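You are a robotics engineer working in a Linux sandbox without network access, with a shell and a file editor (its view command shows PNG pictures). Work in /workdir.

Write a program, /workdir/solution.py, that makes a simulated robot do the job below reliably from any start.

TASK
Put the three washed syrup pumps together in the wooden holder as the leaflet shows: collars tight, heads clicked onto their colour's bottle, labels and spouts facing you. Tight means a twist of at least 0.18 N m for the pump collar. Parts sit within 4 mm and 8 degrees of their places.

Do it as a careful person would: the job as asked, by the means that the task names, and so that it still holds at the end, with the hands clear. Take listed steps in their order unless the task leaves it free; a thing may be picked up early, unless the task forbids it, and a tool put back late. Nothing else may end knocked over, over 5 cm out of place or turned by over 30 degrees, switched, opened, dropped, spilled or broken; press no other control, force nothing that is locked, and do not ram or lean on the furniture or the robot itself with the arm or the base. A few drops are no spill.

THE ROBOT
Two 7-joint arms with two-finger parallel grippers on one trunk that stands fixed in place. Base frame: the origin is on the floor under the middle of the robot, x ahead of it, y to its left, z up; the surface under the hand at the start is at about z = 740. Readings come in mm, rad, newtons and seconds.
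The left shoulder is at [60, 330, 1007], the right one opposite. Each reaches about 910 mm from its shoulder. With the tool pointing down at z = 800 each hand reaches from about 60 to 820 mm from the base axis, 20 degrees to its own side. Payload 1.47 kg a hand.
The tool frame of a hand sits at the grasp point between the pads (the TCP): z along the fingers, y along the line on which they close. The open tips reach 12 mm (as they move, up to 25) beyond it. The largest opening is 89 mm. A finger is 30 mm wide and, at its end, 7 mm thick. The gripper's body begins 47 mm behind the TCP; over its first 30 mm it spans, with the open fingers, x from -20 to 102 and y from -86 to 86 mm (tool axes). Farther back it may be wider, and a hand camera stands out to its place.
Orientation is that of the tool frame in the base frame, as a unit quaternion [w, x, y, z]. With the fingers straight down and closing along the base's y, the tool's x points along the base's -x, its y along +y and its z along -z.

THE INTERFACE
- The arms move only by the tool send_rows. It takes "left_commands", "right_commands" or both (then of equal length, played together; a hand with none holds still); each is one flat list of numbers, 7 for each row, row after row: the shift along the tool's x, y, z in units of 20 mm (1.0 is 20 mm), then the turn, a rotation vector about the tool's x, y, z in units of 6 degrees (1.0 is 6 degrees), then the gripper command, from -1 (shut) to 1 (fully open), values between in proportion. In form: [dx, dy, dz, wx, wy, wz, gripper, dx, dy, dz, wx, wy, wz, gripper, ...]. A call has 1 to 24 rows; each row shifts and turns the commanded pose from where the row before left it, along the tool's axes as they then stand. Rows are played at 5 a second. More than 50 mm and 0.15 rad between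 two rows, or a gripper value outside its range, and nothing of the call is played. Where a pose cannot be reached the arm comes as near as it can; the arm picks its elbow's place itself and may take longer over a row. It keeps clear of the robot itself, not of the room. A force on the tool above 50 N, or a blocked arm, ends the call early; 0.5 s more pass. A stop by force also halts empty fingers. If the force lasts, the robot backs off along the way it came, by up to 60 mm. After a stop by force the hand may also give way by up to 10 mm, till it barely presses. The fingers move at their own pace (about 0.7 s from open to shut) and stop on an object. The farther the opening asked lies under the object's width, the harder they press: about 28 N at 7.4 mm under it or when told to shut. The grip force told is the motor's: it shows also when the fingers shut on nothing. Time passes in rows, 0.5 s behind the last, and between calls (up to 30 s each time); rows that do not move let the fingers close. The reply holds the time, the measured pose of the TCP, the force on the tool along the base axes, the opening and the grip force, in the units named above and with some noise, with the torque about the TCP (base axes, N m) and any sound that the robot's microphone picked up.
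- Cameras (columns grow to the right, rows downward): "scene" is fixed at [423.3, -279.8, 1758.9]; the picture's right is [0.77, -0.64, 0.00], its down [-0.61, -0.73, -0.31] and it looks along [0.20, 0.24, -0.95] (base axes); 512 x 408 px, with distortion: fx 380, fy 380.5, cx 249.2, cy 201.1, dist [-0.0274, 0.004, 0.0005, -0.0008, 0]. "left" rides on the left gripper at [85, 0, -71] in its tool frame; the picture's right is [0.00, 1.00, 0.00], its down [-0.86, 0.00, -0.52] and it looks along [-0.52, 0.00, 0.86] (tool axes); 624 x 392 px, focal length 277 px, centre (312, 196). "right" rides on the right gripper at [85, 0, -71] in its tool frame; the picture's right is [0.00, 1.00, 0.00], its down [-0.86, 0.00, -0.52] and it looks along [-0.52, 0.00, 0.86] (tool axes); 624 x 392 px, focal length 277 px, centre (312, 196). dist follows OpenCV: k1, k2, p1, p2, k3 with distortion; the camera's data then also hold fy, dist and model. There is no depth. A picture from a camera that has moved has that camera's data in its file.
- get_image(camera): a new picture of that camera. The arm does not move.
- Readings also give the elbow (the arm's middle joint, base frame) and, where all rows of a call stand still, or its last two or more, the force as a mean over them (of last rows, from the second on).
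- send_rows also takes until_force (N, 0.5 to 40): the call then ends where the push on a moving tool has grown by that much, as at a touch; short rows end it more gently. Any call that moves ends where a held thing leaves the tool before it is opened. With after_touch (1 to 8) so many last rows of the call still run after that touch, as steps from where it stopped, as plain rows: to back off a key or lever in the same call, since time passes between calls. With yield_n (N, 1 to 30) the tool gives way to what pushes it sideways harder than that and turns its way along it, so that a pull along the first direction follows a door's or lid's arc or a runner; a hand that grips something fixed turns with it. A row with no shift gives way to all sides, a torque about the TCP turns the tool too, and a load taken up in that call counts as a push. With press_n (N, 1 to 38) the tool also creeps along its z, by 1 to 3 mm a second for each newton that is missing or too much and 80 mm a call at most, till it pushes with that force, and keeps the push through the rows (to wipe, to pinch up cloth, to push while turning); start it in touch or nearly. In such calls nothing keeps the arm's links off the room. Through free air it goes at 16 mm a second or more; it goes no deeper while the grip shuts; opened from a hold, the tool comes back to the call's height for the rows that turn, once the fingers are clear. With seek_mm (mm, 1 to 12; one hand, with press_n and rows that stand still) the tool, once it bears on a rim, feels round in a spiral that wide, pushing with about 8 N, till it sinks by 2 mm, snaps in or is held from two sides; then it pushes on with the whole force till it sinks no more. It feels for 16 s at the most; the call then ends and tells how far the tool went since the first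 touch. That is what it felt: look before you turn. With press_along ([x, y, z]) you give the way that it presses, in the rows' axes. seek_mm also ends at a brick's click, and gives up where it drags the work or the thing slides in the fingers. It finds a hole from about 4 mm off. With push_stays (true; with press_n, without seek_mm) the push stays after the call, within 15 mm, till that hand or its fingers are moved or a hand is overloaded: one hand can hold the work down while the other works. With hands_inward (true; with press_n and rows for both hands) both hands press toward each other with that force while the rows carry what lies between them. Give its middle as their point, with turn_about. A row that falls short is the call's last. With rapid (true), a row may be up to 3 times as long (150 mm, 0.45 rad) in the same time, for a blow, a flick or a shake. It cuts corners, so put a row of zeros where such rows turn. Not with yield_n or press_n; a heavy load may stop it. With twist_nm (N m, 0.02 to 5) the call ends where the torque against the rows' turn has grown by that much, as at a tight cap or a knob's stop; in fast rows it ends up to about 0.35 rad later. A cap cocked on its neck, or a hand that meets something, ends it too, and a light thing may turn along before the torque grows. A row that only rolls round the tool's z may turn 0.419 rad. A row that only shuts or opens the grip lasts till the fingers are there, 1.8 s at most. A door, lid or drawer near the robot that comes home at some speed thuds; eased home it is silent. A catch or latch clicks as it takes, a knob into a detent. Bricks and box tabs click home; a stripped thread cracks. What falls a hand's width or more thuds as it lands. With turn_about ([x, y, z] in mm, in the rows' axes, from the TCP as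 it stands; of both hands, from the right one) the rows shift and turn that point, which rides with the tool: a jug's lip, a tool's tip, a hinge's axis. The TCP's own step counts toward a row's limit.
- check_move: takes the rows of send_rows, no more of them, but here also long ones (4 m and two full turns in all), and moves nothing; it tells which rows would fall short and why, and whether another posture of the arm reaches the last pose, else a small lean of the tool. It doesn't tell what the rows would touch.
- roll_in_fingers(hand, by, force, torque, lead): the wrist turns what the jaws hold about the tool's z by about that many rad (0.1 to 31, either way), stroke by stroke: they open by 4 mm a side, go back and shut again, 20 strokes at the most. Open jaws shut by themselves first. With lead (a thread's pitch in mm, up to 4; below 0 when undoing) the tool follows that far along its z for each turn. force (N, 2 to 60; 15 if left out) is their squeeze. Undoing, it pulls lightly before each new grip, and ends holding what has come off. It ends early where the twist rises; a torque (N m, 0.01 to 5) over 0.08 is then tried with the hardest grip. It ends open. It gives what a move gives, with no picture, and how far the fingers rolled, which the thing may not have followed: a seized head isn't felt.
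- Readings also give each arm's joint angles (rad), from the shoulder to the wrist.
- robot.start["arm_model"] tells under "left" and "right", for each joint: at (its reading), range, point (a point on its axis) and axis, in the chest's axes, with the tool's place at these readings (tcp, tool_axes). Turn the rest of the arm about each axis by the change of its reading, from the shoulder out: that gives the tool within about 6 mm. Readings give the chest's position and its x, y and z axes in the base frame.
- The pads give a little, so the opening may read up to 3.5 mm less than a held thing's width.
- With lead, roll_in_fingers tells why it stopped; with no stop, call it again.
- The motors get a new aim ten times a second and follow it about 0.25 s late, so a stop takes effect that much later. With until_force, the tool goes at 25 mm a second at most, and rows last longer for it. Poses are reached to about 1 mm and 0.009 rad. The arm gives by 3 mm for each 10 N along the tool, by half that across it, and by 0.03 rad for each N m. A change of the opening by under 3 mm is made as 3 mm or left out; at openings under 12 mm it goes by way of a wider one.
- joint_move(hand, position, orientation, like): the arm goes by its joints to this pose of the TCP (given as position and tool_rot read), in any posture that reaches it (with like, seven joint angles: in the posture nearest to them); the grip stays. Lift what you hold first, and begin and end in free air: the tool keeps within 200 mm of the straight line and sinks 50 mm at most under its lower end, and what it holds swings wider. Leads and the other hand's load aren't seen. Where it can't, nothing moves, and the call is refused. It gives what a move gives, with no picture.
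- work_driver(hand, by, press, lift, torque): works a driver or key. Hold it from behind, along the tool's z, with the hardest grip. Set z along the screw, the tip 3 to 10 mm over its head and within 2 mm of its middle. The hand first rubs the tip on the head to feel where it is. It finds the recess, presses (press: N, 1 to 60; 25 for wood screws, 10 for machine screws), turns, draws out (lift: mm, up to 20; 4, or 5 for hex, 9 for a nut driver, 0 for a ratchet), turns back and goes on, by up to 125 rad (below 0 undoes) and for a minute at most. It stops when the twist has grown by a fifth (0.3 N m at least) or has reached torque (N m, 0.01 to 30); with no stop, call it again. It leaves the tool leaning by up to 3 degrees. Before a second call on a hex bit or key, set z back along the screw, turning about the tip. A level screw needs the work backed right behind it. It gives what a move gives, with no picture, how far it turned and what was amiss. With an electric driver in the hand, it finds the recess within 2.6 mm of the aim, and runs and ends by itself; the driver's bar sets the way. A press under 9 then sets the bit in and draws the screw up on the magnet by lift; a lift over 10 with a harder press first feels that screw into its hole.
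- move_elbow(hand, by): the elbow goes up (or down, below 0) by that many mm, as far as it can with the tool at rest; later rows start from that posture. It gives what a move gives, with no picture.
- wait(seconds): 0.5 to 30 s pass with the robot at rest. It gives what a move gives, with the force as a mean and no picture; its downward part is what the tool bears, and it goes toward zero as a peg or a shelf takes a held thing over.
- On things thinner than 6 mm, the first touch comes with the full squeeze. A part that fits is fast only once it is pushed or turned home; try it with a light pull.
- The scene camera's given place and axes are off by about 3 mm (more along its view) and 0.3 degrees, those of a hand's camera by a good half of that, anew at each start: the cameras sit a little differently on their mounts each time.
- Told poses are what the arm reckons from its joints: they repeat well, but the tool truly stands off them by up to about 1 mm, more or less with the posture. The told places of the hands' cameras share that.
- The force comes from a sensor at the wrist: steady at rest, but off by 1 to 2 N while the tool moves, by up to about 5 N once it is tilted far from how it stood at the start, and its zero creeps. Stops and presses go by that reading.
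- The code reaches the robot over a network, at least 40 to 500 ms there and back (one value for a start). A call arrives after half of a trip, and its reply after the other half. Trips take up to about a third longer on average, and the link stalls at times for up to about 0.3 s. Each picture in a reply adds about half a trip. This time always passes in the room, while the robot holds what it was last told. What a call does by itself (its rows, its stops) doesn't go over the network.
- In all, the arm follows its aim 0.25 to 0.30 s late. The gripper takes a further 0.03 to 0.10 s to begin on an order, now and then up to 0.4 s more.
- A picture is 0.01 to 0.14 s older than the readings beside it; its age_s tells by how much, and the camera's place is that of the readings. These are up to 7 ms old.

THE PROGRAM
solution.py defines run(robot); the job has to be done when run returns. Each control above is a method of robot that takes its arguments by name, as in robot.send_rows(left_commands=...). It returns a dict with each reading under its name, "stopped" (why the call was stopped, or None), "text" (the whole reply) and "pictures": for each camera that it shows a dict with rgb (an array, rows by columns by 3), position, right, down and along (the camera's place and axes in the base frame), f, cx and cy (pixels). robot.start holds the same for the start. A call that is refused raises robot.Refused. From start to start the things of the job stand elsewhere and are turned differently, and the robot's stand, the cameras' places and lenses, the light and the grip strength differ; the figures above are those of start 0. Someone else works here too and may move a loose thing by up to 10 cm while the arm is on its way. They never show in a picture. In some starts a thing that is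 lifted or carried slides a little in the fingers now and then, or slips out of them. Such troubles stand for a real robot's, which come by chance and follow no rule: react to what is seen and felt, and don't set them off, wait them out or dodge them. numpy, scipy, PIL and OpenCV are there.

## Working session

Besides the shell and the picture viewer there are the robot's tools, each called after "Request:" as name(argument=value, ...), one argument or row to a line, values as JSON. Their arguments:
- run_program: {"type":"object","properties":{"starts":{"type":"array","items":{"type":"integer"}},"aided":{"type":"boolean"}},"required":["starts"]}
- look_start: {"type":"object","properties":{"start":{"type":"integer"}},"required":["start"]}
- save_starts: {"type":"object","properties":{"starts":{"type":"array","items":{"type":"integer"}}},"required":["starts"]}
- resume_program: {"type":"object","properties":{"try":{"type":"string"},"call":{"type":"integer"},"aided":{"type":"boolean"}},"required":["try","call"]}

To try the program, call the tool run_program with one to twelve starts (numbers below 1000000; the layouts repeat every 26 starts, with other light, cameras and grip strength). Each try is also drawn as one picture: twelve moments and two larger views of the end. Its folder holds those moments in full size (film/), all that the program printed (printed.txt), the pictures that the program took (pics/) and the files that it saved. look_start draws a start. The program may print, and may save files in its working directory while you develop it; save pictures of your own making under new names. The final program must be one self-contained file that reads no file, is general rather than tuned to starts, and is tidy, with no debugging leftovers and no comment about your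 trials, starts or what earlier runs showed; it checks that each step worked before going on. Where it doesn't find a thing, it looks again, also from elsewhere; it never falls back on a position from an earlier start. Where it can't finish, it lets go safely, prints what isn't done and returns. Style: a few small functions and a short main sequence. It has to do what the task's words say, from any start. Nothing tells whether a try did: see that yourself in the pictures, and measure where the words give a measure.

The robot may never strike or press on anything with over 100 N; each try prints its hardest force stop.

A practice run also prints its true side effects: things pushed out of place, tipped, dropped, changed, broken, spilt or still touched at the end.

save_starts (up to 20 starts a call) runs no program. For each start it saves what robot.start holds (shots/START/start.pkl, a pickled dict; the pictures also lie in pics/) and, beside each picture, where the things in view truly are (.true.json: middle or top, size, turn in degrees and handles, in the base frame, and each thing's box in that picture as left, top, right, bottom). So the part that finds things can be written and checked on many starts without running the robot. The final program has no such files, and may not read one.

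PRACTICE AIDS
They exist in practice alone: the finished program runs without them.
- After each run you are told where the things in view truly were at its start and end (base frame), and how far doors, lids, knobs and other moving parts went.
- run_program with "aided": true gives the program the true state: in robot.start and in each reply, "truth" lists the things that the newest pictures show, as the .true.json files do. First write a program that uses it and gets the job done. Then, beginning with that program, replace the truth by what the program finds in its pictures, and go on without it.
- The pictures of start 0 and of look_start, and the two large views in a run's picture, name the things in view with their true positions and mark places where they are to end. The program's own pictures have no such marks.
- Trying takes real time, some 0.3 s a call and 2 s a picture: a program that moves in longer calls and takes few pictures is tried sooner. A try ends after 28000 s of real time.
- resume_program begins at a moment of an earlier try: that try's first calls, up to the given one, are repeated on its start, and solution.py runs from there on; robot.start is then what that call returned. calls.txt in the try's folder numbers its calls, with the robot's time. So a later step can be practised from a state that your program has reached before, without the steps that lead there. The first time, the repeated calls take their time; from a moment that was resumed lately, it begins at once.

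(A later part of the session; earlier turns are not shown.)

```bash
cd /workdir && cat src/h_task.py
```

```text
# ---------------------------------------------------------------- the steps of the leaflet

# For each part, the heights of its foot: level with what takes it, far enough in to be let go, and at best.
DEPTHS = {kind: TABLE + np.array(heights) for kind, heights in {
    'bottle': (35.5, 22, 4), 'barrel': (130, 48, 21), 'piston': (139, 124, 112), 'collar': (149, 127, 123.5), 'head': (173, 170.5, 166)}.items()}
FEEL_ROUND = [(0, 0), (0, 0), (1.2, 0), (-1.2, 0), (0, 1.2), (0, -1.2), (1.6, 1.6), (-1.6, -1.6), (1.6, -1.6), (-1.6, 1.6)]
IN_PUMP = {'holder': (1, 1, 0, 0, 0, 0.3), 'bottle': (1, 1, 0.4, 0.3, 0.3, 1), 'barrel': (1.2, 1.2, 0.4, 0.5, 0.5, 0),
           'collar': (1.2, 1.2, 0.4, 0.5, 0.5, 0)}


def top_of(part):
    return apply(part.pose, (0, 0, HEIGHT[part.kind]))


def look_at_seat(bench, pose):
    """A view of a pump from a little behind the pose in which the hand is to work on it."""
    hand, back = bench.right, -frame(yaw=tool_angles(pose)[0])[:3, 0]
    high = bench.lifted(hand, at_height(pose, TABLE))
    steps = [step for step in (35, 20, 0) if step == 0 or reach_left('right', shifted(high, step * back)) > 3]
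    bench.travel(hand, shifted(pose, steps[0] * back))
    return hand.look()


def centred_seat(bench, kind, colour):
    """A part's seat, on the axis of the topmost wide part of its pump."""
    seat, wide = bench.seat(kind, colour), [part for part in bench.pumps[colour][:KINDS.index(kind)] if part.kind != 'piston']
    return shifted(seat, (top_of(wide[-1]) - seat[:3, 3]) * [1, 1, 0]) if wide else seat


def insert(bench, colour):
    """Brings the held part over its seat and feels it in."""
    hand, part, kind = bench.right, bench.right.part, bench.right.part.kind
    base = [thing for thing in [bench.holder, *bench.pumps[colour]] if thing.kind != 'piston'][-1]
    entry, inside, deepest = DEPTHS[kind]
    turn = frame(yaw=Site(Thing(kind, bench.seat(kind, colour)), bench.others(part)).best_turn(hand.grip)[1])
    for attempt, offset in enumerate(FEEL_ROUND):
        if attempt < 2:
            view = look_at_seat(bench, bench.seat(kind, colour) @ turn @ hand.grip.offset)
            bench.see_held(hand, view)
            bench.see_again(base, [view], IN_PUMP[base.kind])
        over = shifted(centred_seat(bench, kind, colour) @ turn, (*offset, 0))
        if attempt < 2:
            bench.travel(hand, over @ hand.grip.offset)
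        hand.move(at_height(over, entry + (30 if kind == 'collar' else 12)) @ hand.grip.offset, within=0.4)
        if hand.feel(at_height(over, entry - 4) @ hand.grip.offset, step=4) < 2 or kind == 'head':
            hand.feel(at_height(over, deepest) @ hand.grip.offset, force=7 if kind == 'head' else 3, step=3)
        if part.pose[2, 3] < inside:
            return
        hand.rise(entry + 8 - part.pose[2, 3])
    raise Trouble(f'the {kind} would not go in')


def tighten(bench, colour):
    """Screws the collar down to the torque. If that comes too soon, the collar is cocked, and it is undone again."""
    hand, axis, rolled = bench.right, centred_seat(bench, 'collar', colour)[:2, 3], 0
    hand.move(tool_frame((*axis, TABLE + 152), tool_angles(hand.pose)[0]), within=0.4)
    for _ in range(3):
        rolled += hand.roll(25, torque=0.27, lead=2.7)
        if 'rose to the torque' in hand.reply['text']:
            if rolled > 12:
                return
            break
    hand.roll(-min(rolled + 2, 25), torque=0.5, lead=-2.7)
    hand.let_go()
    raise Trouble('the collar does not screw on')


def click_on(bench):
    hand = bench.right
    for _ in range(24):
        hand.play([shifted(hand.pose, UP * -2)])
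        push = hand.reading('wrist_force')[2]
        if 'snap' in hand.reply['text']:
            return hand.rise(0.3 * push)
        if push > 44 or hand.part.pose[2, 3] < SEAT['head'] - 5:
            break
    raise Trouble('the head does not click')


def inspect(bench, part, colour):
    """Checks that a part shows in its seat, from another side too if need be."""
    seat, hand = centred_seat(bench, part.kind, colour), bench.right
    ahead = outward('right', seat[:3, 3])
    part.pose = seat @ frame(yaw=yaw_of(part.pose) - yaw_of(seat))
    for pose in (hand.pose, tool_frame(seat[:3, 3], ahead + 60), tool_frame(seat[:3, 3], ahead - 60)):
        seen = Thing(part.kind, part.pose, part.colour)
        fit(seen, [look_at_seat(bench, pose)], bench.others(part), (0.8, 0.8, 3, 0.7, 0.7, 8 if part.kind == 'head' else 3))
        if seen.score > CONFIRMED and abs(seen.pose[2, 3] - seat[2, 3]) < 5:
            part.pose = at_height(seen.pose, seat[2, 3])
            return
    part.lost = True
    raise Trouble(f'the {part.kind} does not sit in its place')


def head_error(bench, colour):
    """How far a head is off its seat, as a share of the 4 mm and 8 degrees allowed."""
    off, middle = np.linalg.inv(bench.seat('head', colour)) @ bench.pumps[colour][-1].pose, (18, 0, 12)
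    return max(np.linalg.norm(apply(off, middle) - middle) / 4, np.degrees(Rotation.from_matrix(off[:3, :3]).magnitude()) / 8)


def measure_head(bench, colour):
    head, seat, views = bench.pumps[colour][-1], bench.seat('head', colour), []
    for yaw in (-90, 90):
        bench.right.asked = WIDE
        bench.travel(bench.right, tool_frame(apply(seat, (10, -yaw / 4, 0)), yaw))
        views.append(bench.right.look())
    for _ in range(2):
        fit(head, views, bench.others(head), (0.6, 0.6, 0.8, 3, 4, 8), pivot=shifted(seat, -20 * UP))
    if head.score < CONFIRMED:
        raise Trouble(f'the {colour} head does not show on its pump')
    return head_error(bench, colour)


def straighten(bench, colour):
    """Rights a head that leans on its piston or whose spout does not face the robot."""
    head, seat, hand = bench.pumps[colour][-1], bench.seat('head', colour), bench.right
    error = measure_head(bench, colour)
    for _ in range(3):
        if error > 0.5 and (grip := fitting_grip(head, seat, bench.others(head))):
            bench.take(head, grip)
            hand.part, head.pose = None, at_height(seat, head.pose[2, 3])
            hand.move(head.pose @ grip.offset, within=0.4)
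            hand.let_go()
            error = measure_head(bench, colour)
    if error > 0.8:
        raise Trouble(f'the {colour} head stands crooked')


def find_label(bench, bottle):
    """Looks at a bottle's faces in turn, as far as the right hand reaches them."""
    for yaw in yaw_of(bottle.pose) + np.arange(0, 360, 90):
        poses = [tool_frame((*bottle.pose[:2, 3], travel_height(bench.things) + 25), yaw + turn) for turn in (0, -20, 20)]
        if bottle.colour is None and (poses := [pose for pose in poses if reach_left('right', pose) > 0]):
            bench.right.asked = WIDE
            bench.travel(bench.right, poses[0])
            views = [bench.right.look()]
            bench.see_again(bottle, views)
            read_label(bottle, views, bench.others(bottle))


def before_fitting(bench, part):
    """The other things as they will stand when a part's turn comes."""
    step = KINDS.index(part.kind)
    coming = [Thing(kind, bench.seat(kind, colour)) for colour, pump in bench.pumps.items()
              for kind in KINDS[len(pump):step + (part.kind == 'head' and colour != part.colour)]]
    return [thing for thing in bench.others(part) if thing not in bench.loose(*KINDS[:step])] + coming


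def relay(bench, part, seat):
    """Takes a part one step nearer to being fitted: to a free spot, and from hand to hand if it has fallen over."""
    others, later, fallen = bench.others(part), before_fitting(bench, part), not is_upright(part.pose)
    grip, pose = plan_relay(part, seat, others, later)
    hand = bench.hands[grip.side]
    bench.take(part, grip)
    bench.lift(hand)
    if pose is None:
        bench.hand_over()
        if part.kind in TOP_HEAVY:
            return
        hand = bench.right
        pose = plan_standing(part, hand.grip, seat, others, later)[1]
    bench.set_down(hand, hand.origin if pose is None else pose)
    part.tried.clear()
    if fallen and bench.examine(part) < LIKELY:
        part.lost = True
        raise Trouble(f'the {part.kind} is not where it was put')


def ease_of(part, others):
    """The cost of the best grip on a part. A fallen one may be in the way, and so ranks first."""
    site = Site(part, others)
    if is_upright(part.pose):
        return min((grip.cost for grip in site.carrying_grips()), default=np.inf)
    return min((grip.cost - 100 for grip in site.carrying_grips() + site.shifting_grips()), default=np.inf)


def clear_the_way(bench):
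    """Carries off the small parts that the growing pumps would hem in."""
    for part in bench.loose('collar', 'head'):
        if distances(part.pose[None, :3, 3], blocks_of([bench.holder])).min() < 220:
            if ease_of(part, bench.others(part)) + 15 < ease_of(part, before_fitting(bench, part)):
                relay(bench, part, bench.seat(part.kind, part.colour or 'red'))


def pick_up(bench, part):
    """Gets a part into the right hand, ready to be fitted, and tells the colour of the pump that it is for."""
    for _ in range(6):
        if part.kind == 'bottle' and is_upright(part.pose):
            find_label(bench, part)
        colour = part.colour or next(iter(bench.open_seats(part.kind)))
        seat = bench.seat(part.kind, colour)
        grip = fitting_grip(part, seat, bench.others(part))
        if grip and (part.colour or part.kind != 'bottle') and (grip.cost < HANDY or part.kind in TOP_HEAVY):
            bench.take(part, grip)
            bench.right.rise(30)
        else:
            relay(bench, part, seat)
        if bench.right.part:
            return colour
    raise Trouble(f'the {part.kind} does not come to hand')


def mount(bench, part):
    for colour, seat in bench.open_seats(part.kind).items():
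        if part.kind in TOP_HEAVY and np.linalg.norm(part.middle - Thing(part.kind, seat).middle) < 6:
            return bench.pumps[colour].append(part)  # it has dropped into its seat
    colour = pick_up(bench, part)
    insert(bench, colour)
    if part.kind == 'head':
        click_on(bench)
    bench.right.let_go()
    if part.kind == 'collar':
        tighten(bench, colour)
    if part.kind in ('collar', 'head'):  # it is fast now, whatever the pictures say
        bench.pumps[colour].append(part)
    inspect(bench, part, colour)
    if part not in bench.fitted():
        bench.pumps[colour].append(part)


def assemble(bench):
    while (step := min(len(pump) for pump in bench.pumps.values())) < len(KINDS):
        kind = KINDS[step]
        if kind == 'bottle':
            clear_the_way(bench)
        if kind == 'barrel' and not bench.earlier:
            bench.remember()
        if not bench.loose(kind):
            raise Trouble(f'a {kind} is not to be seen')
        mount(bench, min(bench.loose(kind), key=lambda part: ease_of(part, bench.others(part))))
    for colour in COLOURS:
        straighten(bench, colour)


def do_job(bench):
    if not bench.holder:
        for hand in bench.hands.values():
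            hand.take_posture(PARK[hand.side])
    bench.free_hands()
    bench.survey()
    assemble(bench)


def leave(bench):
    bench.free_hands()
    for hand in bench.hands.values():
        bench.cross(hand, PARK[hand.side])


def persist(task, bench, refusal, tries):
    """Begins a task anew after each setback, till there have been so many with no further part fitted."""
    setbacks = []
    while setbacks.count(len(bench.fitted())) < tries:
        try:
            return task(bench)
        except (Trouble, refusal) as trouble:
            print(f'Setback: {trouble}.')
            setbacks.append(len(bench.fitted()))


def report(bench):
    for colour, pump in bench.pumps.items():
        if len(pump) < len(KINDS):
            print(f'Not done: the {colour} pump lacks its {", ".join(KINDS[len(pump):])}.')
        elif head_error(bench, colour) > 0.8:
            print(f'Not done: the {colour} head stands crooked.')


def run(robot):
    bench = Bench(robot)
    persist(do_job, bench, robot.Refused, tries=7)
    persist(leave, bench, robot.Refused, tries=3)
    report(bench)
```

```bash
cd /workdir && cat src/e_view.py src/f_find.py src/f_findb.py
```

```text
# ---------------------------------------------------------------- pictures

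# Each tone's span of hue, saturation and brightness, the table's brightness being 1.
TONES = {
    'red': ((-12, 8), (0.25, 1), (0.3, 9)), 'brown': ((8, 25), (0.22, 1), (0.12, 1.3)), 'wood': ((25, 38), (0.28, 1), (0.25, 9)),
    'yellow': ((38, 58), (0.3, 1), (0.35, 9)), 'green': ((100, 165), (0.17, 1), (0.25, 9)),
    'table': ((-180, 180), (0, 0.15), (0.65, 1.3)), 'grey': ((-180, 180), (0, 0.2), (0.3, 1.4)),
    'black': ((-180, 180), (0, 0.25), (0, 0.6)), 'white': ((-180, 180), (0, 0.14), (1.3, 9)),
}


def bodies_of(things):
    return [(thing.pose, solid) for thing in things for solid in SOLIDS[thing.kind]]


class View:
    """A picture from a hand's camera, with its colours told as multiples of the table's grey."""

    def __init__(self, picture, tool, opening, mount_error):
        self.focal, self.centre = picture['f'], np.array([picture['cx'], picture['cy']]) - 0.5
        self.camera = np.eye(4)
        self.camera[:3] = np.column_stack([picture[name] for name in ('right', 'down', 'along', 'position')])
        self.camera = self.camera @ mount_error
        self.tool, self.fingers = tool, [(tool, solid) for solid in finger_solids(opening)]
        self.rgb = cv2.GaussianBlur(np.asarray(picture['rgb'], np.float32), (0, 0), 0.6)
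        top = self.rgb.max(axis=2)
        greyish = (self.clear_of([]) > 0) & (np.ptp(self.rgb, axis=2) < 0.3 * top) & (top > 50)
        self.rgb /= np.median(self.rgb[greyish], axis=0)
        self.hsv = cv2.cvtColor(self.rgb, cv2.COLOR_RGB2HSV)
        self.hsv[..., 0] = wrap(self.hsv[..., 0])
        self.changes = None

    @property
    def eye(self):
        return self.camera[:3, 3]

    def project(self, points, nudge=np.eye(4)):
        back = np.linalg.inv(self.camera @ nudge).astype(points.dtype)
        local = points @ back[:3, :3].T + back[:3, 3]
        return self.centre + self.focal * local[..., :2] / np.maximum(local[..., 2:], 1)

    def shows(self, pixels, margin=3):
        return np.all(np.abs(pixels - self.centre) < self.centre - margin, axis=-1)

    def tone(self, name):
        if name == 'shaded':
            return self.shading()
        low, high = np.array(TONES[name], float).T
        return np.float32(cv2.inRange(self.hsv, low, high) > 0)

    def shading(self):
        """Toward 1 where a thin grey thing stands out: by its shading on the grey table, or as dark on white."""
        grey, value = cv2.erode(self.tone('grey'), np.ones((3, 3))), np.ascontiguousarray(self.hsv[..., 2])
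        around = cv2.GaussianBlur(value * grey, (0, 0), 6) / (cv2.GaussianBlur(grey, (0, 0), 6) + 1e-3)
        unlike = grey * np.minimum(np.abs(value / (around + 1e-3) - 1), 0.12)
        on_white = cv2.morphologyEx(self.tone('white'), cv2.MORPH_CLOSE, np.ones((25, 25))) * self.tone('grey')
        return np.clip(cv2.GaussianBlur(unlike, (0, 0), 1.5) / 0.05 - 0.3, on_white, 1)

    def compare(self, earlier, gone):
        """Notes where the picture differs from an earlier one from the same place; unknown where things are gone."""
        marks = np.array([(self.eye[0] + x, self.eye[1] + y, TABLE) for x, y in product((-150, 150), repeat=2)])
        warp = cv2.getPerspectiveTransform(np.float32(earlier.project(marks)), np.float32(self.project(marks)))
        new, old = (np.log(view.rgb.mean(axis=2) + 0.05) for view in (self, earlier))
        old = cv2.warpPerspective(old, warp, old.shape[::-1], borderMode=cv2.BORDER_REPLICATE)
        old += cv2.GaussianBlur(np.clip(new - old, -0.06, 0.06), (0, 0), 15)
        beyond = np.maximum(new - cv2.dilate(old, np.ones((3, 3))), cv2.erode(old, np.ones((3, 3))) - new)
        changes = cv2.morphologyEx(np.clip(beyond / 0.05 - 0.3, 0, 1), cv2.MORPH_CLOSE, np.ones((3, 3)))
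        self.changes = np.where(self.clear_of(gone), changes, np.float32(np.nan))

    def clear_of(self, things):
        """1 at the pixels that show neither the fingers nor these things."""
        clear = np.ones(self.rgb.shape[:2], np.float32)
        for pose, solid in self.fingers + bodies_of(things):
            cv2.fillConvexPoly(clear, cv2.convexHull(np.int32(self.project(apply(pose, solid.corners)))), 0)
        return cv2.erode(clear, np.ones((5, 5)))

    def sees(self, points, bodies):
        """Which of the points lie in the picture with nothing in front of them."""
        seen = self.shows(self.project(points))
        sight = points.mean(axis=0) - self.eye
        for pose, solid in self.fingers + bodies:
            middle = apply(pose, solid.middle) - self.eye
            aside = np.linalg.norm(middle - sight * np.clip(middle @ sight / (sight @ sight), 0, 1))
            if seen.any() and aside < solid.radius + np.linalg.norm(np.ptp(points, axis=0)) / 2:
                back = np.linalg.inv(pose)
                seen[seen] = ~solid.hides(apply(back, points[seen]), apply(back, self.eye))
        return seen


def sample(image, pixels):
    pixels = np.float32(np.clip(pixels, -9, 9999))
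    return cv2.remap(image, pixels[..., 0], pixels[..., 1], cv2.INTER_LINEAR)


# ---------------------------------------------------------------- fitting a shape to the edges in pictures

REACH = np.arange(-20, 20.25, 0.5)  # the pixels across an expected edge at which the real one is sought


def visible_edges(thing, view, bodies):
    """Points on the thing's edges as the view should show them, their directions in the picture, and their lengths."""
    eye = apply(np.linalg.inv(thing.pose), view.eye)
    lines = [solid.edges(eye) for solid in SOLIDS[thing.kind]] + [loop(mark) for mark in MARKS.get(thing.kind, [])]
    lines = apply(thing.pose, np.concatenate(lines))
    spans = np.diff(view.project(lines), axis=1)[:, 0]
    lengths = np.linalg.norm(spans, axis=1) + 1e-6
    counts = np.ceil(np.minimum(lengths, 600) / 4).astype(int)
    index = np.repeat(np.arange(len(lines)), counts)
    share = np.concatenate([(np.arange(n) + 0.5) / n for n in counts])[:, None]
    points = lines[index, 0] * (1 - share) + lines[index, 1] * share
    seen = view.sees(points, bodies + bodies_of([thing]))
    index = index[seen]
    return points[seen], spans[index] / lengths[index, None], np.minimum(lengths / counts, 4)[index]


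def edge_evidence(thing, view, bodies, pivot):
    """For each edge point: the contrast met across it, how it shifts with the thing and the camera, and its length."""
    points, along, lengths = visible_edges(thing, view, bodies)
    if len(points) < 8:
        return None
    pixels, across = view.project(points), along[:, ::-1] * [1, -1]
    scan = pixels[:, None] + REACH[:, None] * across[:, None]
    colours = sum(sample(view.rgb, scan + side * along[:, None]) for side in (-1.2, 0, 1.2)) / 3
    contrast = np.linalg.norm(np.gradient(colours, 0.5, axis=1), axis=2) * view.shows(scan, 1)
    contrast = gaussian_filter1d(contrast, 1, axis=1) / np.sqrt(colours.max(axis=2).mean(axis=1, keepdims=True) + 0.05)
    steps = [nudged(by) for by in 0.1 * np.eye(6)]
    moved = [view.project(apply(pivot @ step @ np.linalg.inv(pivot), points)) for step in steps]
    moved += [view.project(points, step) for step in steps]
    return contrast, np.einsum('kij,ij->ik', np.array(moved) - pixels, across) / 0.1, lengths


def best_guess(contrast, shifts, lengths):
    """Tries many changes of pose, ever closer round the best, for the one that lays the most edge on contrast."""
    table, rows = np.minimum(contrast, 0.15) * lengths[:, None], np.arange(len(lengths))[:, None]
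    dice, best = np.random.default_rng(0).normal(size=(400, shifts.shape[1])), np.zeros(shifts.shape[1])
    dice[0] = 0
    for scale, blur in ((1, 3), (0.5, 2), (0.25, 1)):
        tries = best + scale * dice
        columns = np.clip(np.round((shifts @ tries.T - REACH[0]) / 0.5), 0, len(REACH) - 1).astype(int)
        sums = gaussian_filter1d(table, blur, axis=1)[rows, columns].sum(axis=0)
        best = tries[np.argmax(sums * (1 - 0.01 * np.sum(tries ** 2, axis=1)))]
    return best


def nearest_edges(contrast, expected):
    """Where the clearest edge near each expected place lies, and how clear it is."""
    before, middle, after = contrast[:, :-2], contrast[:, 1:-1], contrast[:, 2:]
    peaks = np.where((middle > before) & (middle >= after), middle, 0)
    columns = np.argmax(np.sqrt(peaks) * np.exp(-((REACH[1:-1] - expected[:, None]) / 2.5) ** 2), axis=1)
    a, b, c = (side[np.arange(len(columns)), columns] for side in (before, middle, after))
    return REACH[columns + 1] + 0.25 * (a - c) / np.minimum(a - 2 * b + c, -1e-6), b


def fit(thing, views, others, spread, pivot=None, camera_spread=np.zeros(6)):
    """Moves a thing onto its edges in the views, and scores it by the share of them that were found.

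    spread tells how far it may be off along and about the axes of pivot: by default level ones through its middle.
    With camera_spread the views' camera is corrected too, and that correction is returned.
    """
    if pivot is None:
        pivot = frame(thing.middle)
    spreads, bodies = np.append(spread, camera_spread), bodies_of(others)
    start, so_far, correction, thing.score = thing.pose, np.zeros(12), np.eye(4), 0.0
    for round_ in range(3):
        evidence = [found for found in (edge_evidence(thing, view, bodies, pivot) for view in views) if found]
        if not evidence:
            break
        contrast, shifts, lengths = (np.concatenate(part) for part in zip(*evidence))
        shifts = shifts * spreads
        change = np.zeros(12) if round_ else best_guess(contrast, shifts, lengths)
        for _ in range(4):
            places, clearness = nearest_edges(contrast, shifts @ change)
            misses = places - shifts @ change
            weights = 0.5 * lengths * np.clip(clearness / 0.06 - 0.25, 0, 1) / (1 + (misses / 0.7) ** 2) ** 2
            change = np.linalg.solve(shifts.T * weights @ shifts + np.eye(12), shifts.T * weights @ places - so_far)
        so_far += change
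        thing.pose = pivot @ nudged((so_far * spreads)[:6]) @ np.linalg.inv(pivot) @ start
        thing.score = lengths @ ((np.abs(misses) < 1) & (clearness > 0.035)) / (lengths.sum() + 15)
        for view in views:
            view.camera = view.camera @ nudged((change * spreads)[6:])
        correction = correction @ nudged((change * spreads)[6:])
    return correction


# ---------------------------------------------------------------- finding things

CELL = 2.0
GRID = np.stack(np.meshgrid(np.arange(230, 960, CELL), np.arange(-760, 560, CELL), indexing='ij'), axis=-1)
# For each kind: its tone, the height at which to seek its outline, and the turn after which that outline repeats.
SIGNS = {'holder': ('wood', 35, 180), 'rack': ('white', 24, 180), 'board': ('white', 12, 180), 'bottle': ('brown', 97, 90),
         'barrel': ('white', 139, 1), 'collar': ('black', 20, 1), 'head': (None, 18, 360)}
# The ways in which a kind may stand, other than upright on the table: the height of its origin, and its roll.
STANCES = {'barrel': [(14, 0)], 'piston': [(4, 0)], 'head': [(0, 0), (12, 0), (24, 180)]}
# How far a standing thing may be from where it is thought to be, along and about the base's axes.
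SPREAD = {'bottle': (4, 4, 0.4, 0, 0, 8), 'barrel': (3, 3, 0.5, 0.5, 0.5, 0), 'piston': (2, 2, 0.4, 0.6, 0.6, 0),
          'collar': (4, 4, 0.4, 0, 0, 0), 'head': (4, 4, 1.5, 2, 2, 8),
          'holder': (4, 9, 0, 0, 0, 2), 'rack': (4, 4, 0, 0, 0, 3), 'board': (4, 4, 0, 0, 0, 3)}
RESTING_SPREAD = (3.5, 3.5, 0.3, 0.7, 0.7, 6)
CAMERA_SPREAD = (1.2, 1.2, 2.5, 0.15, 0.15, 0.15)
FOUND, CONFIRMED = 0.5, 0.38  # the scores from which a thing counts as seen: anywhere, and where it was expected


def from_above(views, masks, heights):
    """For each cell of level planes at these heights, the share of the views that show a sign there.

    Each view has two masks: where it shows the sign, and where it is clear of what could be mistaken for that.
    """
    points = np.vstack([np.dstack([GRID, np.full(GRID.shape[:2], TABLE + height)]) for height in heights]).astype(np.float32)
    shown, looks = 0, 0.3
    for view, (sign, clear) in zip(views, masks):
        pixels = view.project(points)
        shown, looks = shown + sample(sign * clear, pixels), looks + sample(clear, pixels)
    return np.split(shown / looks, len(heights))


def stencil(kind, pose):
    """Weights that sum to 1 over a thing's outline from above, and to -1 over a band round it."""
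    half = int(max(np.abs(apply(pose, solid.corners)[:, :2]).max() for solid in SOLIDS[kind]) / CELL) + 8
    inside = np.zeros((2 * half + 1, 2 * half + 1), np.uint8)
    bores = MARKS[kind] if kind == 'barrel' else []
    for points, value in [(solid.corners, 1) for solid in SOLIDS[kind]] + [(bore, 0) for bore in bores]:
        cv2.fillConvexPoly(inside, cv2.convexHull(np.int32(16 * (half + apply(pose, points)[:, 1::-1] / CELL))), value, shift=4)
    band = cv2.dilate(inside, cv2.getStructuringElement(cv2.MORPH_ELLIPSE, (11, 11))) - inside
    return np.float32(inside / inside.sum() - band / band.sum())


def likely_places(kind, shares, period):
    """The level poses at which the kind's outline matches the tone best, and how well."""
    yaws = np.arange(-period // 2, period // 2, 6 if period == 180 else 10)
    matches = np.array([cv2.filter2D(shares ** 1.5, -1, stencil(kind, frame(yaw=yaw))) for yaw in yaws])
    best = matches.max(axis=0)
    for _ in range(5):
        cell = np.unravel_index(np.argmax(best), best.shape)
        if best[cell] > 0.15:
            yield frame((*GRID[cell], TABLE), yaws[np.argmax(matches[:, cell[0], cell[1]])]), best[cell]
        best[np.linalg.norm(GRID - GRID[cell], axis=-1) < 35] = 0


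def nearest_views(views, point, count=4):
    showing = [view for view in views if view.sees(point[None], [])[0]]
    return sorted(showing, key=lambda view: np.hypot(*(view.eye - point)[:2]))[:count]


def places_to_try(kind, colour, views, known):
    if kind == 'piston':
        return [(rack.pose @ frame((x, 0, 0)), 0) for rack in known if rack.kind == 'rack' for x in (-50, 0, 50)]
    tone, height, period = SIGNS[kind]
    hiding = {kind, 'bottle', 'leaflet', 'rack' if kind == 'board' else kind, 'stand' if kind != 'barrel' else kind}
    masks = [(view.tone(tone or colour), view.clear_of(thing for thing in known if thing.kind in hiding)) for view in views]
    return likely_places(kind, from_above(views, masks, [height])[0], period)


def spout_shares(head, turns, views, others):
    """For each turn of a head about its axis, the share of its spout that would lie on its colour."""
    points = np.array([apply(head.pose @ frame(yaw=turn), [(x, 0, 18) for x in range(20, 46, 3)]) for turn in turns])
    shown, looks = 1, 2
    for view in views:
        seen = view.sees(points.reshape(-1, 3), bodies_of(others)).reshape(points.shape[:2])
        tone = cv2.morphologyEx(view.tone(head.colour), cv2.MORPH_CLOSE, np.ones((5, 5)))
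        shown, looks = shown + np.sum(seen * sample(tone, view.project(points)), axis=1), looks + seen.sum(axis=1)
    return shown / looks


def find(kind, colour, views, known):
    """The best match in the views for one more thing of this kind, or None."""
    found = []
    for place, match in places_to_try(kind, colour, views, known):
        for lift, roll in STANCES.get(kind, [(0, 0)]):
            thing = Thing(kind, place @ frame((0, 0, lift), roll=roll), colour)
            near = nearest_views(views, thing.middle)
            fit(thing, near, known, SPREAD[kind])
            if kind == 'head' and near:
                turns = np.arange(0, 360, 4)
                thing.pose = thing.pose @ frame(yaw=turns[np.argmax(spout_shares(thing, turns, near, known))])
                fit(thing, near, known, SPREAD[kind])
            if thing.score > FOUND and all(gap(other.pose, thing.pose) > 20 for other in known if other.kind == kind):
                found.append((thing.score + match, thing))
        if any(thing.score > 0.8 for _, thing in found):
            break
    return max(found, key=lambda pair: pair[0])[1] if found else None


def has_gone(thing, view, others):
    """Whether the view shows bare table where a thing should be."""
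    solid = max(SOLIDS[thing.kind], key=lambda solid: np.ptp(solid.corners[:, 1]))
    points = apply(thing.pose, (solid.corners + solid.middle) / 2)
    return view.sees(points, bodies_of(others)).all() and sample(view.tone('table'), view.project(points[None])).mean() > 0.9


def read_label(bottle, views, others):
    """Where a view shows the label's coloured band, notes its colour and turns the bottle's frame toward it."""
    band, best = np.array([(24.5, y, z) for y in range(-12, 13, 4) for z in range(75, 88, 3)]), 0.1
    for face, view in product([bottle.pose @ frame(yaw=yaw) for yaw in (0, 90, 180, 270)], views):
        points = apply(face, band)
        sight = view.eye - points.mean(axis=0)
        squareness = face[:3, 0] @ sight / np.linalg.norm(sight)
        if squareness > best and view.sees(points, bodies_of(others)).all():
            for colour in COLOURS:
                if sample(view.tone(colour), view.project(points[None])).mean() > 0.7:
                    best, bottle.colour, bottle.pose = squareness, colour, face


def stand_under(barrels):
    ends = max(product(barrels, barrels), key=lambda pair: gap(pair[0].pose, pair[1].pose))
    first, last = (barrel.pose[:3, 3] for barrel in ends)
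    return Thing('stand', at_height(frame((first + last) / 2, np.degrees(np.arctan2(*(last - first)[1::-1]))), TABLE))


# ---------------------------------------------------------------- finding a part that lies anyhow

# For each kind: its tone, and what else shows that tone.
LIKENESS = {'bottle': ('brown', ()), 'barrel': ('white', ('stand', 'rack', 'board')), 'piston': ('shaded', ('barrel', 'collar', 'stand')),
            'collar': ('black', ()), 'head': (None, ('bottle',))}
UNSEEN = 0.3  # how far a hidden pixel counts as showing what is sought
LIKELY, SURE = 0.38, 0.5  # merits of a match, which is its edge score times the root of its cover


def signs(kind, colour, view, known):
    """Where a view shows signs of such a part, and where it is clear of the things that could be mistaken for it."""
    tone, alike = LIKENESS[kind]
    sign, clear = view.tone(tone or colour), view.clear_of(thing for thing in known if thing.kind in (kind, 'leaflet', *alike))
    if kind in TOP_HEAVY and view.changes is not None:
        sign = np.maximum(np.where(np.isnan(view.changes), sign * clear, view.changes), UNSEEN * (1 - view.clear_of(known)))
        clear = view.clear_of(thing for thing in known if thing.kind in ('leaflet', *TOP_HEAVY))
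    return sign, clear


def toned_places(kind, colour, views, known, near):
    """Guesses at a part's place, where the views agree that they show its tone; those near a given point come first."""
    heights, masks = (6, 14, 25, 38, 52, 70, 135, 170), [signs(kind, colour, view, known) for view in views]
    shares = np.array([cv2.GaussianBlur(shares ** 2, (0, 0), 2) for shares in from_above(views, masks, heights)])
    best = shares.max(axis=0) / (1 + np.sum((GRID - near[:2]) ** 2, axis=-1) / 300 ** 2)
    for _ in range(12):
        cell = np.unravel_index(np.argmax(best), best.shape)
        middle = np.array([*GRID[cell], TABLE + heights[np.argmax(shares[:, cell[0], cell[1]])]])
        if best[cell] > 0.1 and room_at(middle[None], known) < 70:
            yield Thing(kind, frame(middle - UP * HEIGHT[kind] / 2), colour)
        best[np.linalg.norm(GRID - GRID[cell], axis=-1) < 40] = 0


class Cover:
    """Tells how much of a part's body would lie on its tone in some views."""

    def __init__(self, part, views, known):
        self.telling = [view for view in views if part.kind in TOP_HEAVY and view.changes is not None] or views
        masks = [signs(part.kind, part.colour, view, known) for view in self.telling]
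        masks = [np.where(clear, sign, np.float32(UNSEEN)) for sign, clear in masks]
        self.masks = [0.7 * cv2.GaussianBlur(mask, (0, 0), 1) + 0.3 * cv2.GaussianBlur(mask, (0, 0), 8) for mask in masks]
        self.part, self.views, self.dice = part, views, np.random.default_rng(0)
        solids = SOLIDS[part.kind]
        low, high = np.hstack([0.85 * solid.ends[:, self.dice.integers(36, size=48 // len(solids))]
                               + 0.15 * solid.ends.mean(axis=1, keepdims=True) for solid in solids])
        self.body = low + self.dice.random((len(low), 1)) * (high - low)

    def of(self, points):
        return np.mean([sample(mask, view.project(np.float32(points))) for view, mask in zip(self.telling, self.masks)], axis=(0, 2))

    def best_poses(self, count=200):
        """Where random walks toward more cover end, the best first. They begin at the part's middle, turned anyhow."""
        half = UP * HEIGHT[self.part.kind] / 2
        turns, middles = Rotation.random(count, self.dice).as_matrix(), np.tile(self.part.middle, (count, 1))
        covers = np.zeros(count)
        for scale in np.geomspace(1, 0.05, 140):
            turn = Rotation.from_rotvec(self.dice.normal(0, 0.4 * scale, (count, 3))).as_matrix() @ turns
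            middle, points = middles + self.dice.normal(0, 9 * scale, (count, 3)), (self.body - half) @ turn.transpose(0, 2, 1)
            middle[:, 2] = np.maximum(middle[:, 2], TABLE + 1 - points[..., 2].min(axis=1))
            cover = self.of(points + middle[:, None])
            better = cover > covers
            turns[better], middles[better], covers[better] = turn[better], middle[better], cover[better]
        return [nudged((*middles[k], *Rotation.from_matrix(turns[k]).as_rotvec(degrees=True))) @ frame(-half)
                for k in np.argsort(-covers)]


def differ(kind, pose, other):
    marks = [(0, 0, 0), (0, 0, HEIGHT[kind])] + [(40, 0, 18)] * (kind == 'head')
    return np.linalg.norm(apply(pose, marks) - apply(other, marks), axis=1).max() > 10


def end_for_end(kind, pose):
    return pose @ frame(UP * HEIGHT[kind], roll=180)


def settle(thing):
    """Puts a part that seems to touch the table right on it."""
    if thing.corners[:, 2].min() < TABLE + 3 and thing.kind in HEIGHT:
        if is_upright(thing.pose) and thing.kind not in TOP_HEAVY:
            thing.pose = frame((*thing.middle[:2], TABLE), yaw_of(thing.pose))
        elif not is_upright(thing.pose):
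            thing.pose = shifted(thing.pose, UP * (TABLE - thing.corners[:, 2].min()))


def at_rest(part):
    """The nearest pose in which a part can rest on the table: that with the lowest middle."""
    planes = ConvexHull(part.corners - part.middle).equations
    slants = np.degrees(np.arccos(np.clip(-planes[:, 2], -1, 1)))
    *normal, depth = planes[np.argmin(0.02 * slants + 99 * (slants > 20) - planes[:, 3])]
    turn = Rotation.align_vectors(-UP, normal)[0].as_rotvec(degrees=True)
    return nudged((*part.middle[:2], TABLE - depth, *turn)) @ shifted(part.pose, -part.middle)


def match_from(pose, resting, cover, known):
    """The merit and the match to which a fit leads from a pose, with the part resting on the table or free."""
    thing = Thing(cover.part.kind, pose, cover.part.colour)
    if resting:
        thing.pose = at_rest(thing)
    for _ in range(2):
        fit(thing, cover.views, known, RESTING_SPREAD if resting else (3, 3, 3, 6, 6, 6))
    if any(np.linalg.norm(other.middle - thing.middle) < 12 for other in known if other.kind == thing.kind):
        return 0, thing
    sunk = room_at(thing.middle[None], [other for other in known if other.kind != 'stand']) < 0
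    unreal = sunk or thing.corners[:, 2].min() < TABLE - 3 or room_at(thing.corners, known) > 10
    return thing.score * cover.of(apply(thing.pose, cover.body)[None])[0] ** 0.5 + (-0.12 if unreal else 0.03 * resting), thing


def match_near(guess, views, known, thorough=False):
    """The best match in the views for a part that lies anyhow near a guess, with its merit."""
    cover, poses, matches = Cover(guess, views, known), [], []
    for pose in [guess.pose] + cover.best_poses():
        if len(poses) < (12 if thorough else 8) and all(differ(guess.kind, pose, other) for other in poses):
            poses += [pose, end_for_end(guess.kind, pose)]
    for _ in range(1 + thorough):
        matches += [match_from(pose, resting, cover, known) for pose in poses for resting in (False, True)
                    if not resting or Thing(guess.kind, pose).corners[:, 2].min() < TABLE + 8]
        merit, best = max(matches, key=lambda match: match[0])
        poses = [shifted(best.pose, 6 * frame(yaw=yaw)[:3, 0]) for yaw in range(0, 360, 60)] + [end_for_end(best.kind, best.pose)]
    return merit, best


def viewpoints(part, others):
    """A hand, and poses from which it sees a part close by and from several sides."""
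    side, site, poses = min(SHOULDER, key=lambda side: np.linalg.norm(SHOULDER[side] - part.middle)), Site(part, others), []
    for quarter in outward(side, part.middle) + np.array([-120, -40, 40, 120]):
        choices = []
        for turn, lean, distance in product((0, -25, 25), (0, 20, 40, 55), (170, 210, 260, 310)):
            pose = tool_frame((0, 0, 0), quarter + turn, lean)
            pose = shifted(pose, part.middle - apply(pose, np.array([85, 0, -71]) + distance * np.array([-0.52, 0, 0.86])))
            if distance > 1.8 * HEIGHT[part.kind]:
                choices.append((2 * site.awkwardness(side, pose, WIDE) + distance / 5 + lean / 3 + abs(turn) / 10, pose))
        poses += [pose for cost, pose in sorted(choices, key=lambda choice: choice[0])[:1] if cost < np.inf]
    return side, poses
```

```bash
cd /workdir && cat dev.py sol_dev.py ev.sh build.sh; cat inject.json; ls runs | tail -30
```

```text
"""Development wrapper: logs what core does."""
import sys,os,time,pickle,traceback,re
sys.path.insert(0,'/workdir')
import numpy as np,core
np.set_printoptions(precision=1,suppress=True,linewidth=200)
def install(robot):
    log=open('log.txt','w');state={'n':0,'clock':0,'k':0}
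    def say(*a): print(f"[{state['n']} {state['clock']:.0f}s]",*a,file=log,flush=True)
    class R:
        start=robot.start;Refused=robot.Refused
        def __getattr__(s,name):
            f=getattr(robot,name)
            def call(**kw):
                r=f(**kw);state['n']+=1;state['clock']=r.get('clock',state['clock'])
                extra=[l for l in r['text'].split('\n') if l and not re.match(r'(left|right)[_ ](mean|position|tool_rot|wrist_force|torque|opening|gripper_force|joint|elbow)|chest|clock',l)]
                extra=[e for e in extra if not re.match('(left|right)_mean|send_rows|stops so far',e) and e.strip()]
                if name!='get_image' and (extra or r.get('stopped')): say('   !',str(r.get('stopped'))[:60] if 'changed by as much' not in str(r.get('stopped')) else 'touch',' | '.join(e[:160] for e in extra if not e.startswith('stopped')))
                return r
            return call
    def short(x):
        if isinstance(x,core.Thing): return f'{x.kind}:{x.colour}@{x.pose[:3,3]}'
        if isinstance(x,core.Grip): return f'grip({x.side},w{x.width},o{x.opening},c{x.cost:.0f})'
        if isinstance(x,core.Hand): return x.side
        if isinstance(x,np.ndarray): return str(x[:3,3]) if x.shape==(4,4) else str(x)
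        if isinstance(x,(str,int,float)): return str(x)
        return ''
    def trace(owner,name):
        f=getattr(owner,name,None)
        if f is None: return
        def g(*a,**k):
            say(name,*filter(None,map(short,a)))
            try: return f(*a,**k)
            except core.Trouble as e:
                if not getattr(e,'told',0): say('TROUBLE',e);e.told=1
                raise
        setattr(owner,name,g)
    for n in ('mount','relay','insert','tighten','click_on','inspect','straighten'): trace(core,n)
    for n in ('take','set_down','survey','hand_over'): trace(core.Bench,n)
    match0=core.match_near
    def match_near(guess,views,known,**k):
        m,t=match0(guess,views,known,**k);close=sys._getframe(1).f_code.co_name=='examine'
        if close:
            state['k']+=1;say(f'  examine#{state["k"]}',t.kind,'guess',guess.middle,'->',t.middle,f'merit {m:.2f} edge {t.score:.2f} tilt {core.tilt_of(t.pose):.0f} views {len(views)}')
            pickle.dump(dict(caller='examine',kind=t.kind,colour=t.colour,before=guess.pose,after=t.pose,score=t.score,spread=None,pivot=None,others=[(o.kind,o.pose) for o in known],views=[(v.n,v.side,v.camera,v.tool,v.opening) for v in views]),open(f'fit{state["k"]:03d}.pkl','wb'))
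        else: state.setdefault('hints',[]).append(f'{m:.2f}@{t.middle.round()}')
        return m,t
    core.match_near=match_near
    search0=core.Bench.search
    def search(b,kind,colour,views):
        say('search',kind,colour);state['hints']=[]
        pickle.dump((kind,colour,b.things,b.last_seen,[(v.n,v.side,v.camera,v.tool,v.opening) for v in views],[((v.n,v.side,v.camera,v.tool,v.opening),g) for v,g in b.earlier]),open(f'search{state["n"]}.pkl','wb'))
        search0(b,kind,colour,views);say('  hints',' '.join(sorted(state['hints'])[::-1][:5]))
    core.Bench.search=search
    post0=core.Hand.take_posture
    def take_posture(h,pose):
        post0(h,pose);say('  posture',h.side,pose[:3,3],np.array(h.reading('joint angles')))
    core.Hand.take_posture=take_posture
    rng=np.random.default_rng(int(robot.start['pictures']['scene']['rgb'].astype(int).sum())%100000) if robot.start.get('pictures',{}).get('scene') else np.random.default_rng(1)
    import json;todo=json.load(open('/workdir/inject.json'))
    if todo and isinstance(todo[0],list): todo=todo[rng.integers(len(todo))]
    stop=[k[1:] for k in todo if k[0]=='!']
    if stop:
        mount1=core.mount
        def stopping(b,p):
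            if p.kind==stop[0]: raise SystemError('stop')
            mount1(b,p)
        core.mount=stopping
    rise0=core.Hand.rise
    def rise(h,by):
        rise0(h,by)
        if by==30: state['lifted']=h.part and h.part.kind in todo and rng.random()<0.7 and int(rng.integers(1,32))
    core.Hand.rise=rise
    def keep(bench):
        pickle.dump((bench.things,bench.holder,bench.pumps,{s:h.mount_error for s,h in bench.hands.items()},{s:h.asked for s,h in bench.hands.items()},bench.last_seen,[((v.n,v.side,v.camera,v.tool,v.opening),g) for v,g in bench.earlier]),open(f'state{state["n"]}.pkl','wb'))
    mount0=core.mount;survey00=core.Bench.survey
    def mount(bench,part): keep(bench);mount0(bench,part)
    def survey(bench): keep(bench);survey00(bench)
    core.mount=mount;core.Bench.survey=survey
    find0=core.find
    def find(kind,*a):
        t=find0(kind,*a);say('  find',kind,*([short(t),f'{t.score:.2f} tilt {core.tilt_of(t.pose):.0f} yaw {core.yaw_of(t.pose):.0f}'] if t else ['NONE']));return t
    core.find=find
    fit0=core.fit
    def fit(thing,views,others,spread,pivot=None,**k):
        p0=thing.pose.copy();r=fit0(thing,views,others,spread,pivot,**k);caller=sys._getframe(1).f_code.co_name
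        if caller=='confirm': caller=sys._getframe(2).f_code.co_name;caller=sys._getframe(3).f_code.co_name if caller=='see_again' else caller
        if caller not in('find','match_near'):
            B=np.eye(3) if pivot is None else pivot[:3,:3];c=(0,0,core.HEIGHT.get(thing.kind,0))
            d=B.T@(core.apply(thing.pose,c)-core.apply(p0,c));rv=B.T@core.Rotation.from_matrix(thing.pose[:3,:3]@p0[:3,:3].T).as_rotvec(degrees=True)
            state['k']+=1
            say(f'  fit#{state["k"]} {caller} {thing.kind} {thing.score:.2f} top',core.apply(thing.pose,c),'d',d,'r',rv,f'tilt {core.tilt_of(thing.pose):.1f} yaw {core.yaw_of(thing.pose):.0f}',*(['cam',r[:3,3]] if k else []))
            pickle.dump(dict(caller=caller,kind=thing.kind,colour=thing.colour,before=p0,after=thing.pose,score=thing.score,spread=spread,pivot=pivot,others=[(o.kind,o.pose) for o in others],views=[(v.n,v.side,v.camera,v.tool,v.opening) for v in views]),open(f'fit{state["k"]:03d}.pkl','wb'))
        return r
    core.fit=fit
    look0=core.Hand.look
    def look(h):
        v=look0(h);v.n=state['n'];v.side=h.side;v.opening=h.reading('opening');return v
    core.Hand.look=look
    feel0=core.Hand.feel
    def feel(h,pose,*a,**k):
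        r=feel0(h,pose,*a,**k);say('  feel',pose[:3,3],'err',h.pose[:3,3]-pose[:3,3],'F',np.array(h.reading('wrist_force')),'op',h.reading('opening'),core.tool_angles(h.pose).round());return r
    core.Hand.feel=feel
    open0=core.Hand.open_to
    def open_to(h,o):
        open0(h,o);say('  open',round(o,1),'->',h.reading('opening'),h.pose[:3,3],'F',np.array(h.reading('wrist_force')))
    core.Hand.open_to=open_to
    play0=core.Hand.play
    def play(h,poses,**k):
        if not any(x for x in (h.part,)) and k: state['lifted']=False
        if state.get('lifted') and h.part and not k and state['lifted']>=len(poses): state['lifted']-=len(poses)-1
        elif state.get('lifted') and h.part and not k and len(poses)>1 and h.part.kind in todo:
            n=min(len(poses)-1,state['lifted'],22);state['lifted']=False;todo.remove(h.part.kind);part=h.part
            steps=[np.linalg.inv(a)@c for a,c in zip([h.pose]+poses,poses[:n+2])]
            rows=[[*s[:3,3]/20,*core.Rotation.from_matrix(s[:3,:3]).as_rotvec(degrees=True)/6,-1 if j<n else 2*(h.grip.width+8)/89-1] for j,s in enumerate(steps)]
            h.robot.send_rows(**{h.side+'_commands':np.ravel(rows).tolist()});say('INJECT drop',part.kind,(poses[n]@np.linalg.inv(h.grip.offset))[:3,3])
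            h.reply=h.robot.send_rows(**{h.side+'_commands':[0,0,0,0,0,0,-1]});h.follow_part()
        r=play0(h,poses,**k)
        if h.wound_up: say('  wound',h.side,np.array(h.reading('joint angles')))
        if sys._getframe(1).f_code.co_name=='click_on': say('  press',h.pose[:3,3],'F',np.array(h.reading('wrist_force')))
        return r
    core.Hand.play=play
    return R(),say
def resume(robot,path,then=None,resurvey=False):
    r,say=install(robot);init0=core.Bench.__init__;survey0=core.Bench.survey;posture0=core.Hand.take_posture
    def init(b,robot):
        init0(b,robot);b.things,b.holder,b.pumps,errors,asked,b.last_seen,earlier=pickle.load(open('/workdir/runs/'+path,'rb'))
        import show
        b.earlier=list(zip(show.views_of('/workdir/runs/'+path.split('/')[0],[e[0] for e in earlier]),[e[1] for e in earlier]))
        for (v,_),e in zip(b.earlier,earlier): v.n,v.side,_,_,v.opening=e[0]
        for s,h in b.hands.items(): h.mount_error,h.asked=errors[s],asked[s]
    def survey(b):
        core.Bench.survey=survey0;core.Hand.take_posture=posture0
        if resurvey: survey0(b)
    core.Bench.__init__=init;core.Bench.survey=survey;core.Hand.take_posture=lambda *a:0
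    try:
        if then: b=core.Bench(r);survey(b);then(b,say)
        else: core.run(r)
    except Exception as e:
        say(traceback.format_exc());print('EXC',repr(e))
def run(robot):
    r,say=install(robot);t0=time.time()
    try: core.run(r)
    except SystemError: pass
    except Exception as e:
        say(traceback.format_exc());print('EXC',repr(e))
    say('END real',round(time.time()-t0))
import sys
sys.path.insert(0,'/workdir')
from dev import run
#!/bin/bash
# ev.sh RUN : the events from each trouble till the next mount that went well
for d in /workdir/runs/$1*; do echo "== ${d##*/}"; grep -E 'INJECT|TROUBLE|s\] (mount|relay|take|set_down|hand_over|search|insert|inspect)|examine#|Traceback|Error|  wound|  posture' $d/log.txt | awk '/INJECT|TROUBLE|Traceback/{f=1} /s\] inspect/{if(f)print "   ok";f=0} f&&!/s\] (mount|relay|insert)/' | sed -E 's/^\[([0-9]+) [0-9]+s\] +/\1 /;s/guess \[[^]]*\] -> //;s/\.[0-9]([] ])/\1/g;s/ +/ /g;s/:None//;s/ views .//' | cut -c1-${2:-110} | head -${3:-60}; done
#!/bin/bash
cd /workdir; cat src/*.py > core.py
[["barrel","barrel","barrel","piston","piston","piston","!collar"],["collar","collar","collar","head","head","head"],["bottle","bottle","bottle","bottle","!barrel"]]
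027_start403
028_start400
029_start400
030_start400
031_start400
032_start400
033_start404
033_start405
033_start406
033_start407
033_start408
033_start409
033_start410
033_start411
033_start412
033_start413
033_start414
033_start415
034_start0
034_start1
034_start10
034_start11
034_start2
034_start3
034_start4
034_start5
034_start6
034_start7
034_start8
034_start9
```

```bash
cd /workdir && grep -nE 'wound|posture|TROUBLE|INJECT|Traceback' runs/034_start4/log.txt | head -40 | cut -c1-160; echo; tail -5 runs/034_start4/log.txt | cut -c1-200; cat runs/034_start4/printed.txt | head -20
```

```text
1:[1 4s]   posture left [ 300.  500. 1080.] [-0.5 -0.6 -0.1  2.3 -0.   1.5  0. ]
2:[2 8s]   posture right [ 300. -500. 1080.] [-0.6 -0.6 -0.   2.3  0.   1.5 -0. ]
49:[72 138s] TROUBLE the bottle slipped out of the fingers
359:[103 215s]   wound left [ 2.6 -1.  -1.4  1.9 -1.   1.5 -1.3]
360:[104 216s]   wound left [ 2.6 -0.9 -1.3  1.8 -0.9  1.6 -1.4]
361:[105 221s]   posture left [ 426.2   59.7 1026. ] [-0.9  0.5  1.8  1.9 -0.5  1.4 -1.7]
454:[128 272s] TROUBLE the bottle slipped out of the fingers
457:[149 300s]   wound right [ 2.3 -0.8 -1.6  1.6 -1.2  1.2  0.9]
458:[150 301s]   wound right [ 2.4 -0.8 -1.6  1.4 -1.1  1.3  0.8]
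459:[151 304s]   posture right [ 652.  -216.2 1137.7] [ 0.3  0.  -0.1  1.7 -0.1  0.9  0.3]
921:[262 540s]   wound left [ 2.2  0.3 -1.8  2.2  0.1  0.5  0.4]
922:[263 541s]   wound left [ 2.3  0.3 -2.   2.1  0.2  0.7  0.3]
923:[264 545s]   posture left [ 533.3  121.9 1070. ] [ 0.  -0.2  0.4  2.2 -0.2  0.7  0.6]
924:[276 561s]   wound right [ 2.5 -0.5 -2.2  1.8 -0.8  0.7  0.8]
925:[277 562s]   wound right [ 2.5 -0.4 -2.1  1.6 -0.7  0.8  0.6]
926:[278 566s]   posture right [ 652.  -216.1 1070. ] [ 0.2  0.   0.1  1.9 -0.2  0.7  0.3]
1081:[500 1072s]   wound left [ 0.2  0.   0.6  2.1  2.8 -0.1 -2.8]
1082:[501 1075s]   wound left [ 2.  -0.2 -1.   2.1  2.4 -0.4 -2.4]
1085:[502 1078s]   wound left [ 3.  -1.4 -1.3  1.2  1.6 -1.1 -3.1]
1087:[503 1079s]   wound left [ 3.  -1.4 -1.3  1.2  1.6 -1.1 -3.1]
1089:[504 1080s]   wound left [ 3.  -1.4 -1.3  1.2  1.6 -1.1 -3.1]
1091:[505 1081s]   wound left [ 3.  -1.4 -1.3  1.2  1.6 -1.1 -3.1]
1093:[506 1082s]   wound left [ 3.  -1.4 -1.3  1.2  1.6 -1.1 -3.1]
1096:[507 1083s]   wound left [ 3.  -1.4 -1.3  1.2  1.6 -1.1 -3.1]
1098:[508 1084s]   wound left [ 3.  -1.4 -1.3  1.2  1.6 -1.1 -3.1]
1100:[509 1085s]   wound left [ 3.  -1.4 -1.3  1.2  1.6 -1.1 -3.1]
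1102:[510 1085s]   wound left [ 3.  -1.4 -1.3  1.2  1.6 -1.1 -3.1]
1104:[511 1086s]   wound left [ 3.  -1.4 -1.3  1.1  1.6 -1.1 -3.1]
1107:[512 1087s]   wound left [ 3.  -1.4 -1.3  1.1  1.6 -1.1 -3.1]
1109:[513 1088s]   wound left [ 3.  -1.4 -1.3  1.1  1.6 -1.1 -3.1]
1111:[514 1089s]   wound left [ 3.  -1.4 -1.3  1.1  1.6 -1.1 -3.1]
1113:[515 1090s]   wound left [ 3.  -1.4 -1.3  1.1  1.6 -1.1 -3.1]
1115:[516 1091s]   wound left [ 3.  -1.4 -1.3  1.1  1.6 -1.1 -3.1]
1118:[517 1092s]   wound left [ 3.  -1.4 -1.3  1.1  1.6 -1.1 -3.1]
1120:[518 1092s]   wound left [ 3.  -1.4 -1.3  1.1  1.6 -1.1 -3.1]
1122:[519 1093s]   wound left [ 3.  -1.4 -1.3  1.1  1.6 -1.1 -3.1]
1124:[520 1094s]   wound left [ 3.  -1.4 -1.3  1.1  1.6 -1.1 -3.1]
1126:[521 1095s]   wound left [ 3.  -1.4 -1.3  1.1  1.6 -1.1 -3.1]
1129:[522 1096s]   wound left [ 3.  -1.4 -1.3  1.1  1.6 -1.1 -3.1]
1131:[523 1097s]   wound left [ 3.  -1.4 -1.3  1.1  1.6 -1.1 -3.1]

[545 1116s]    ! None left hand out of reach, approached as far as the arm can: row 1 (row 1: joint 7 at its end (1 is at the shoulder); short by 29.0 mm and 0.035 rad)
[545 1116s]   wound left [ 3.  -1.3 -1.2  1.1  1.6 -1.1 -3.1]
[546 1117s]    ! None left hand out of reach, approached as far as the arm can: row 1 (row 1: joint 7 at its end (1 is at the shoulder); short by 31.0 mm and 0.0 rad)
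[546 1117s]   wound left [ 3.  -1.3 -1.2  1.1  1.6 -1.1 -3.1]
[546 1117s] END real 1440
Setback: the bottle slipped out of the fingers.
Setback: the bottle slipped out of the fingers.
Setback: it found no way there; nothing moved.
Setback: it found no way there; nothing moved.
Setback: it found no way there; nothing moved.
Setback: it found no way there; nothing moved.
Setback: it found no way there; nothing moved.
Setback: it found no way there; nothing moved.
Setback: it found no way there; nothing moved.
Setback: it found no way there; nothing moved.
Setback: it found no way there; nothing moved.
Setback: it found no way there; nothing moved.
Not done: the yellow pump lacks its head.
Not done: the red pump lacks its head.
Not done: the green pump lacks its collar, head.
```

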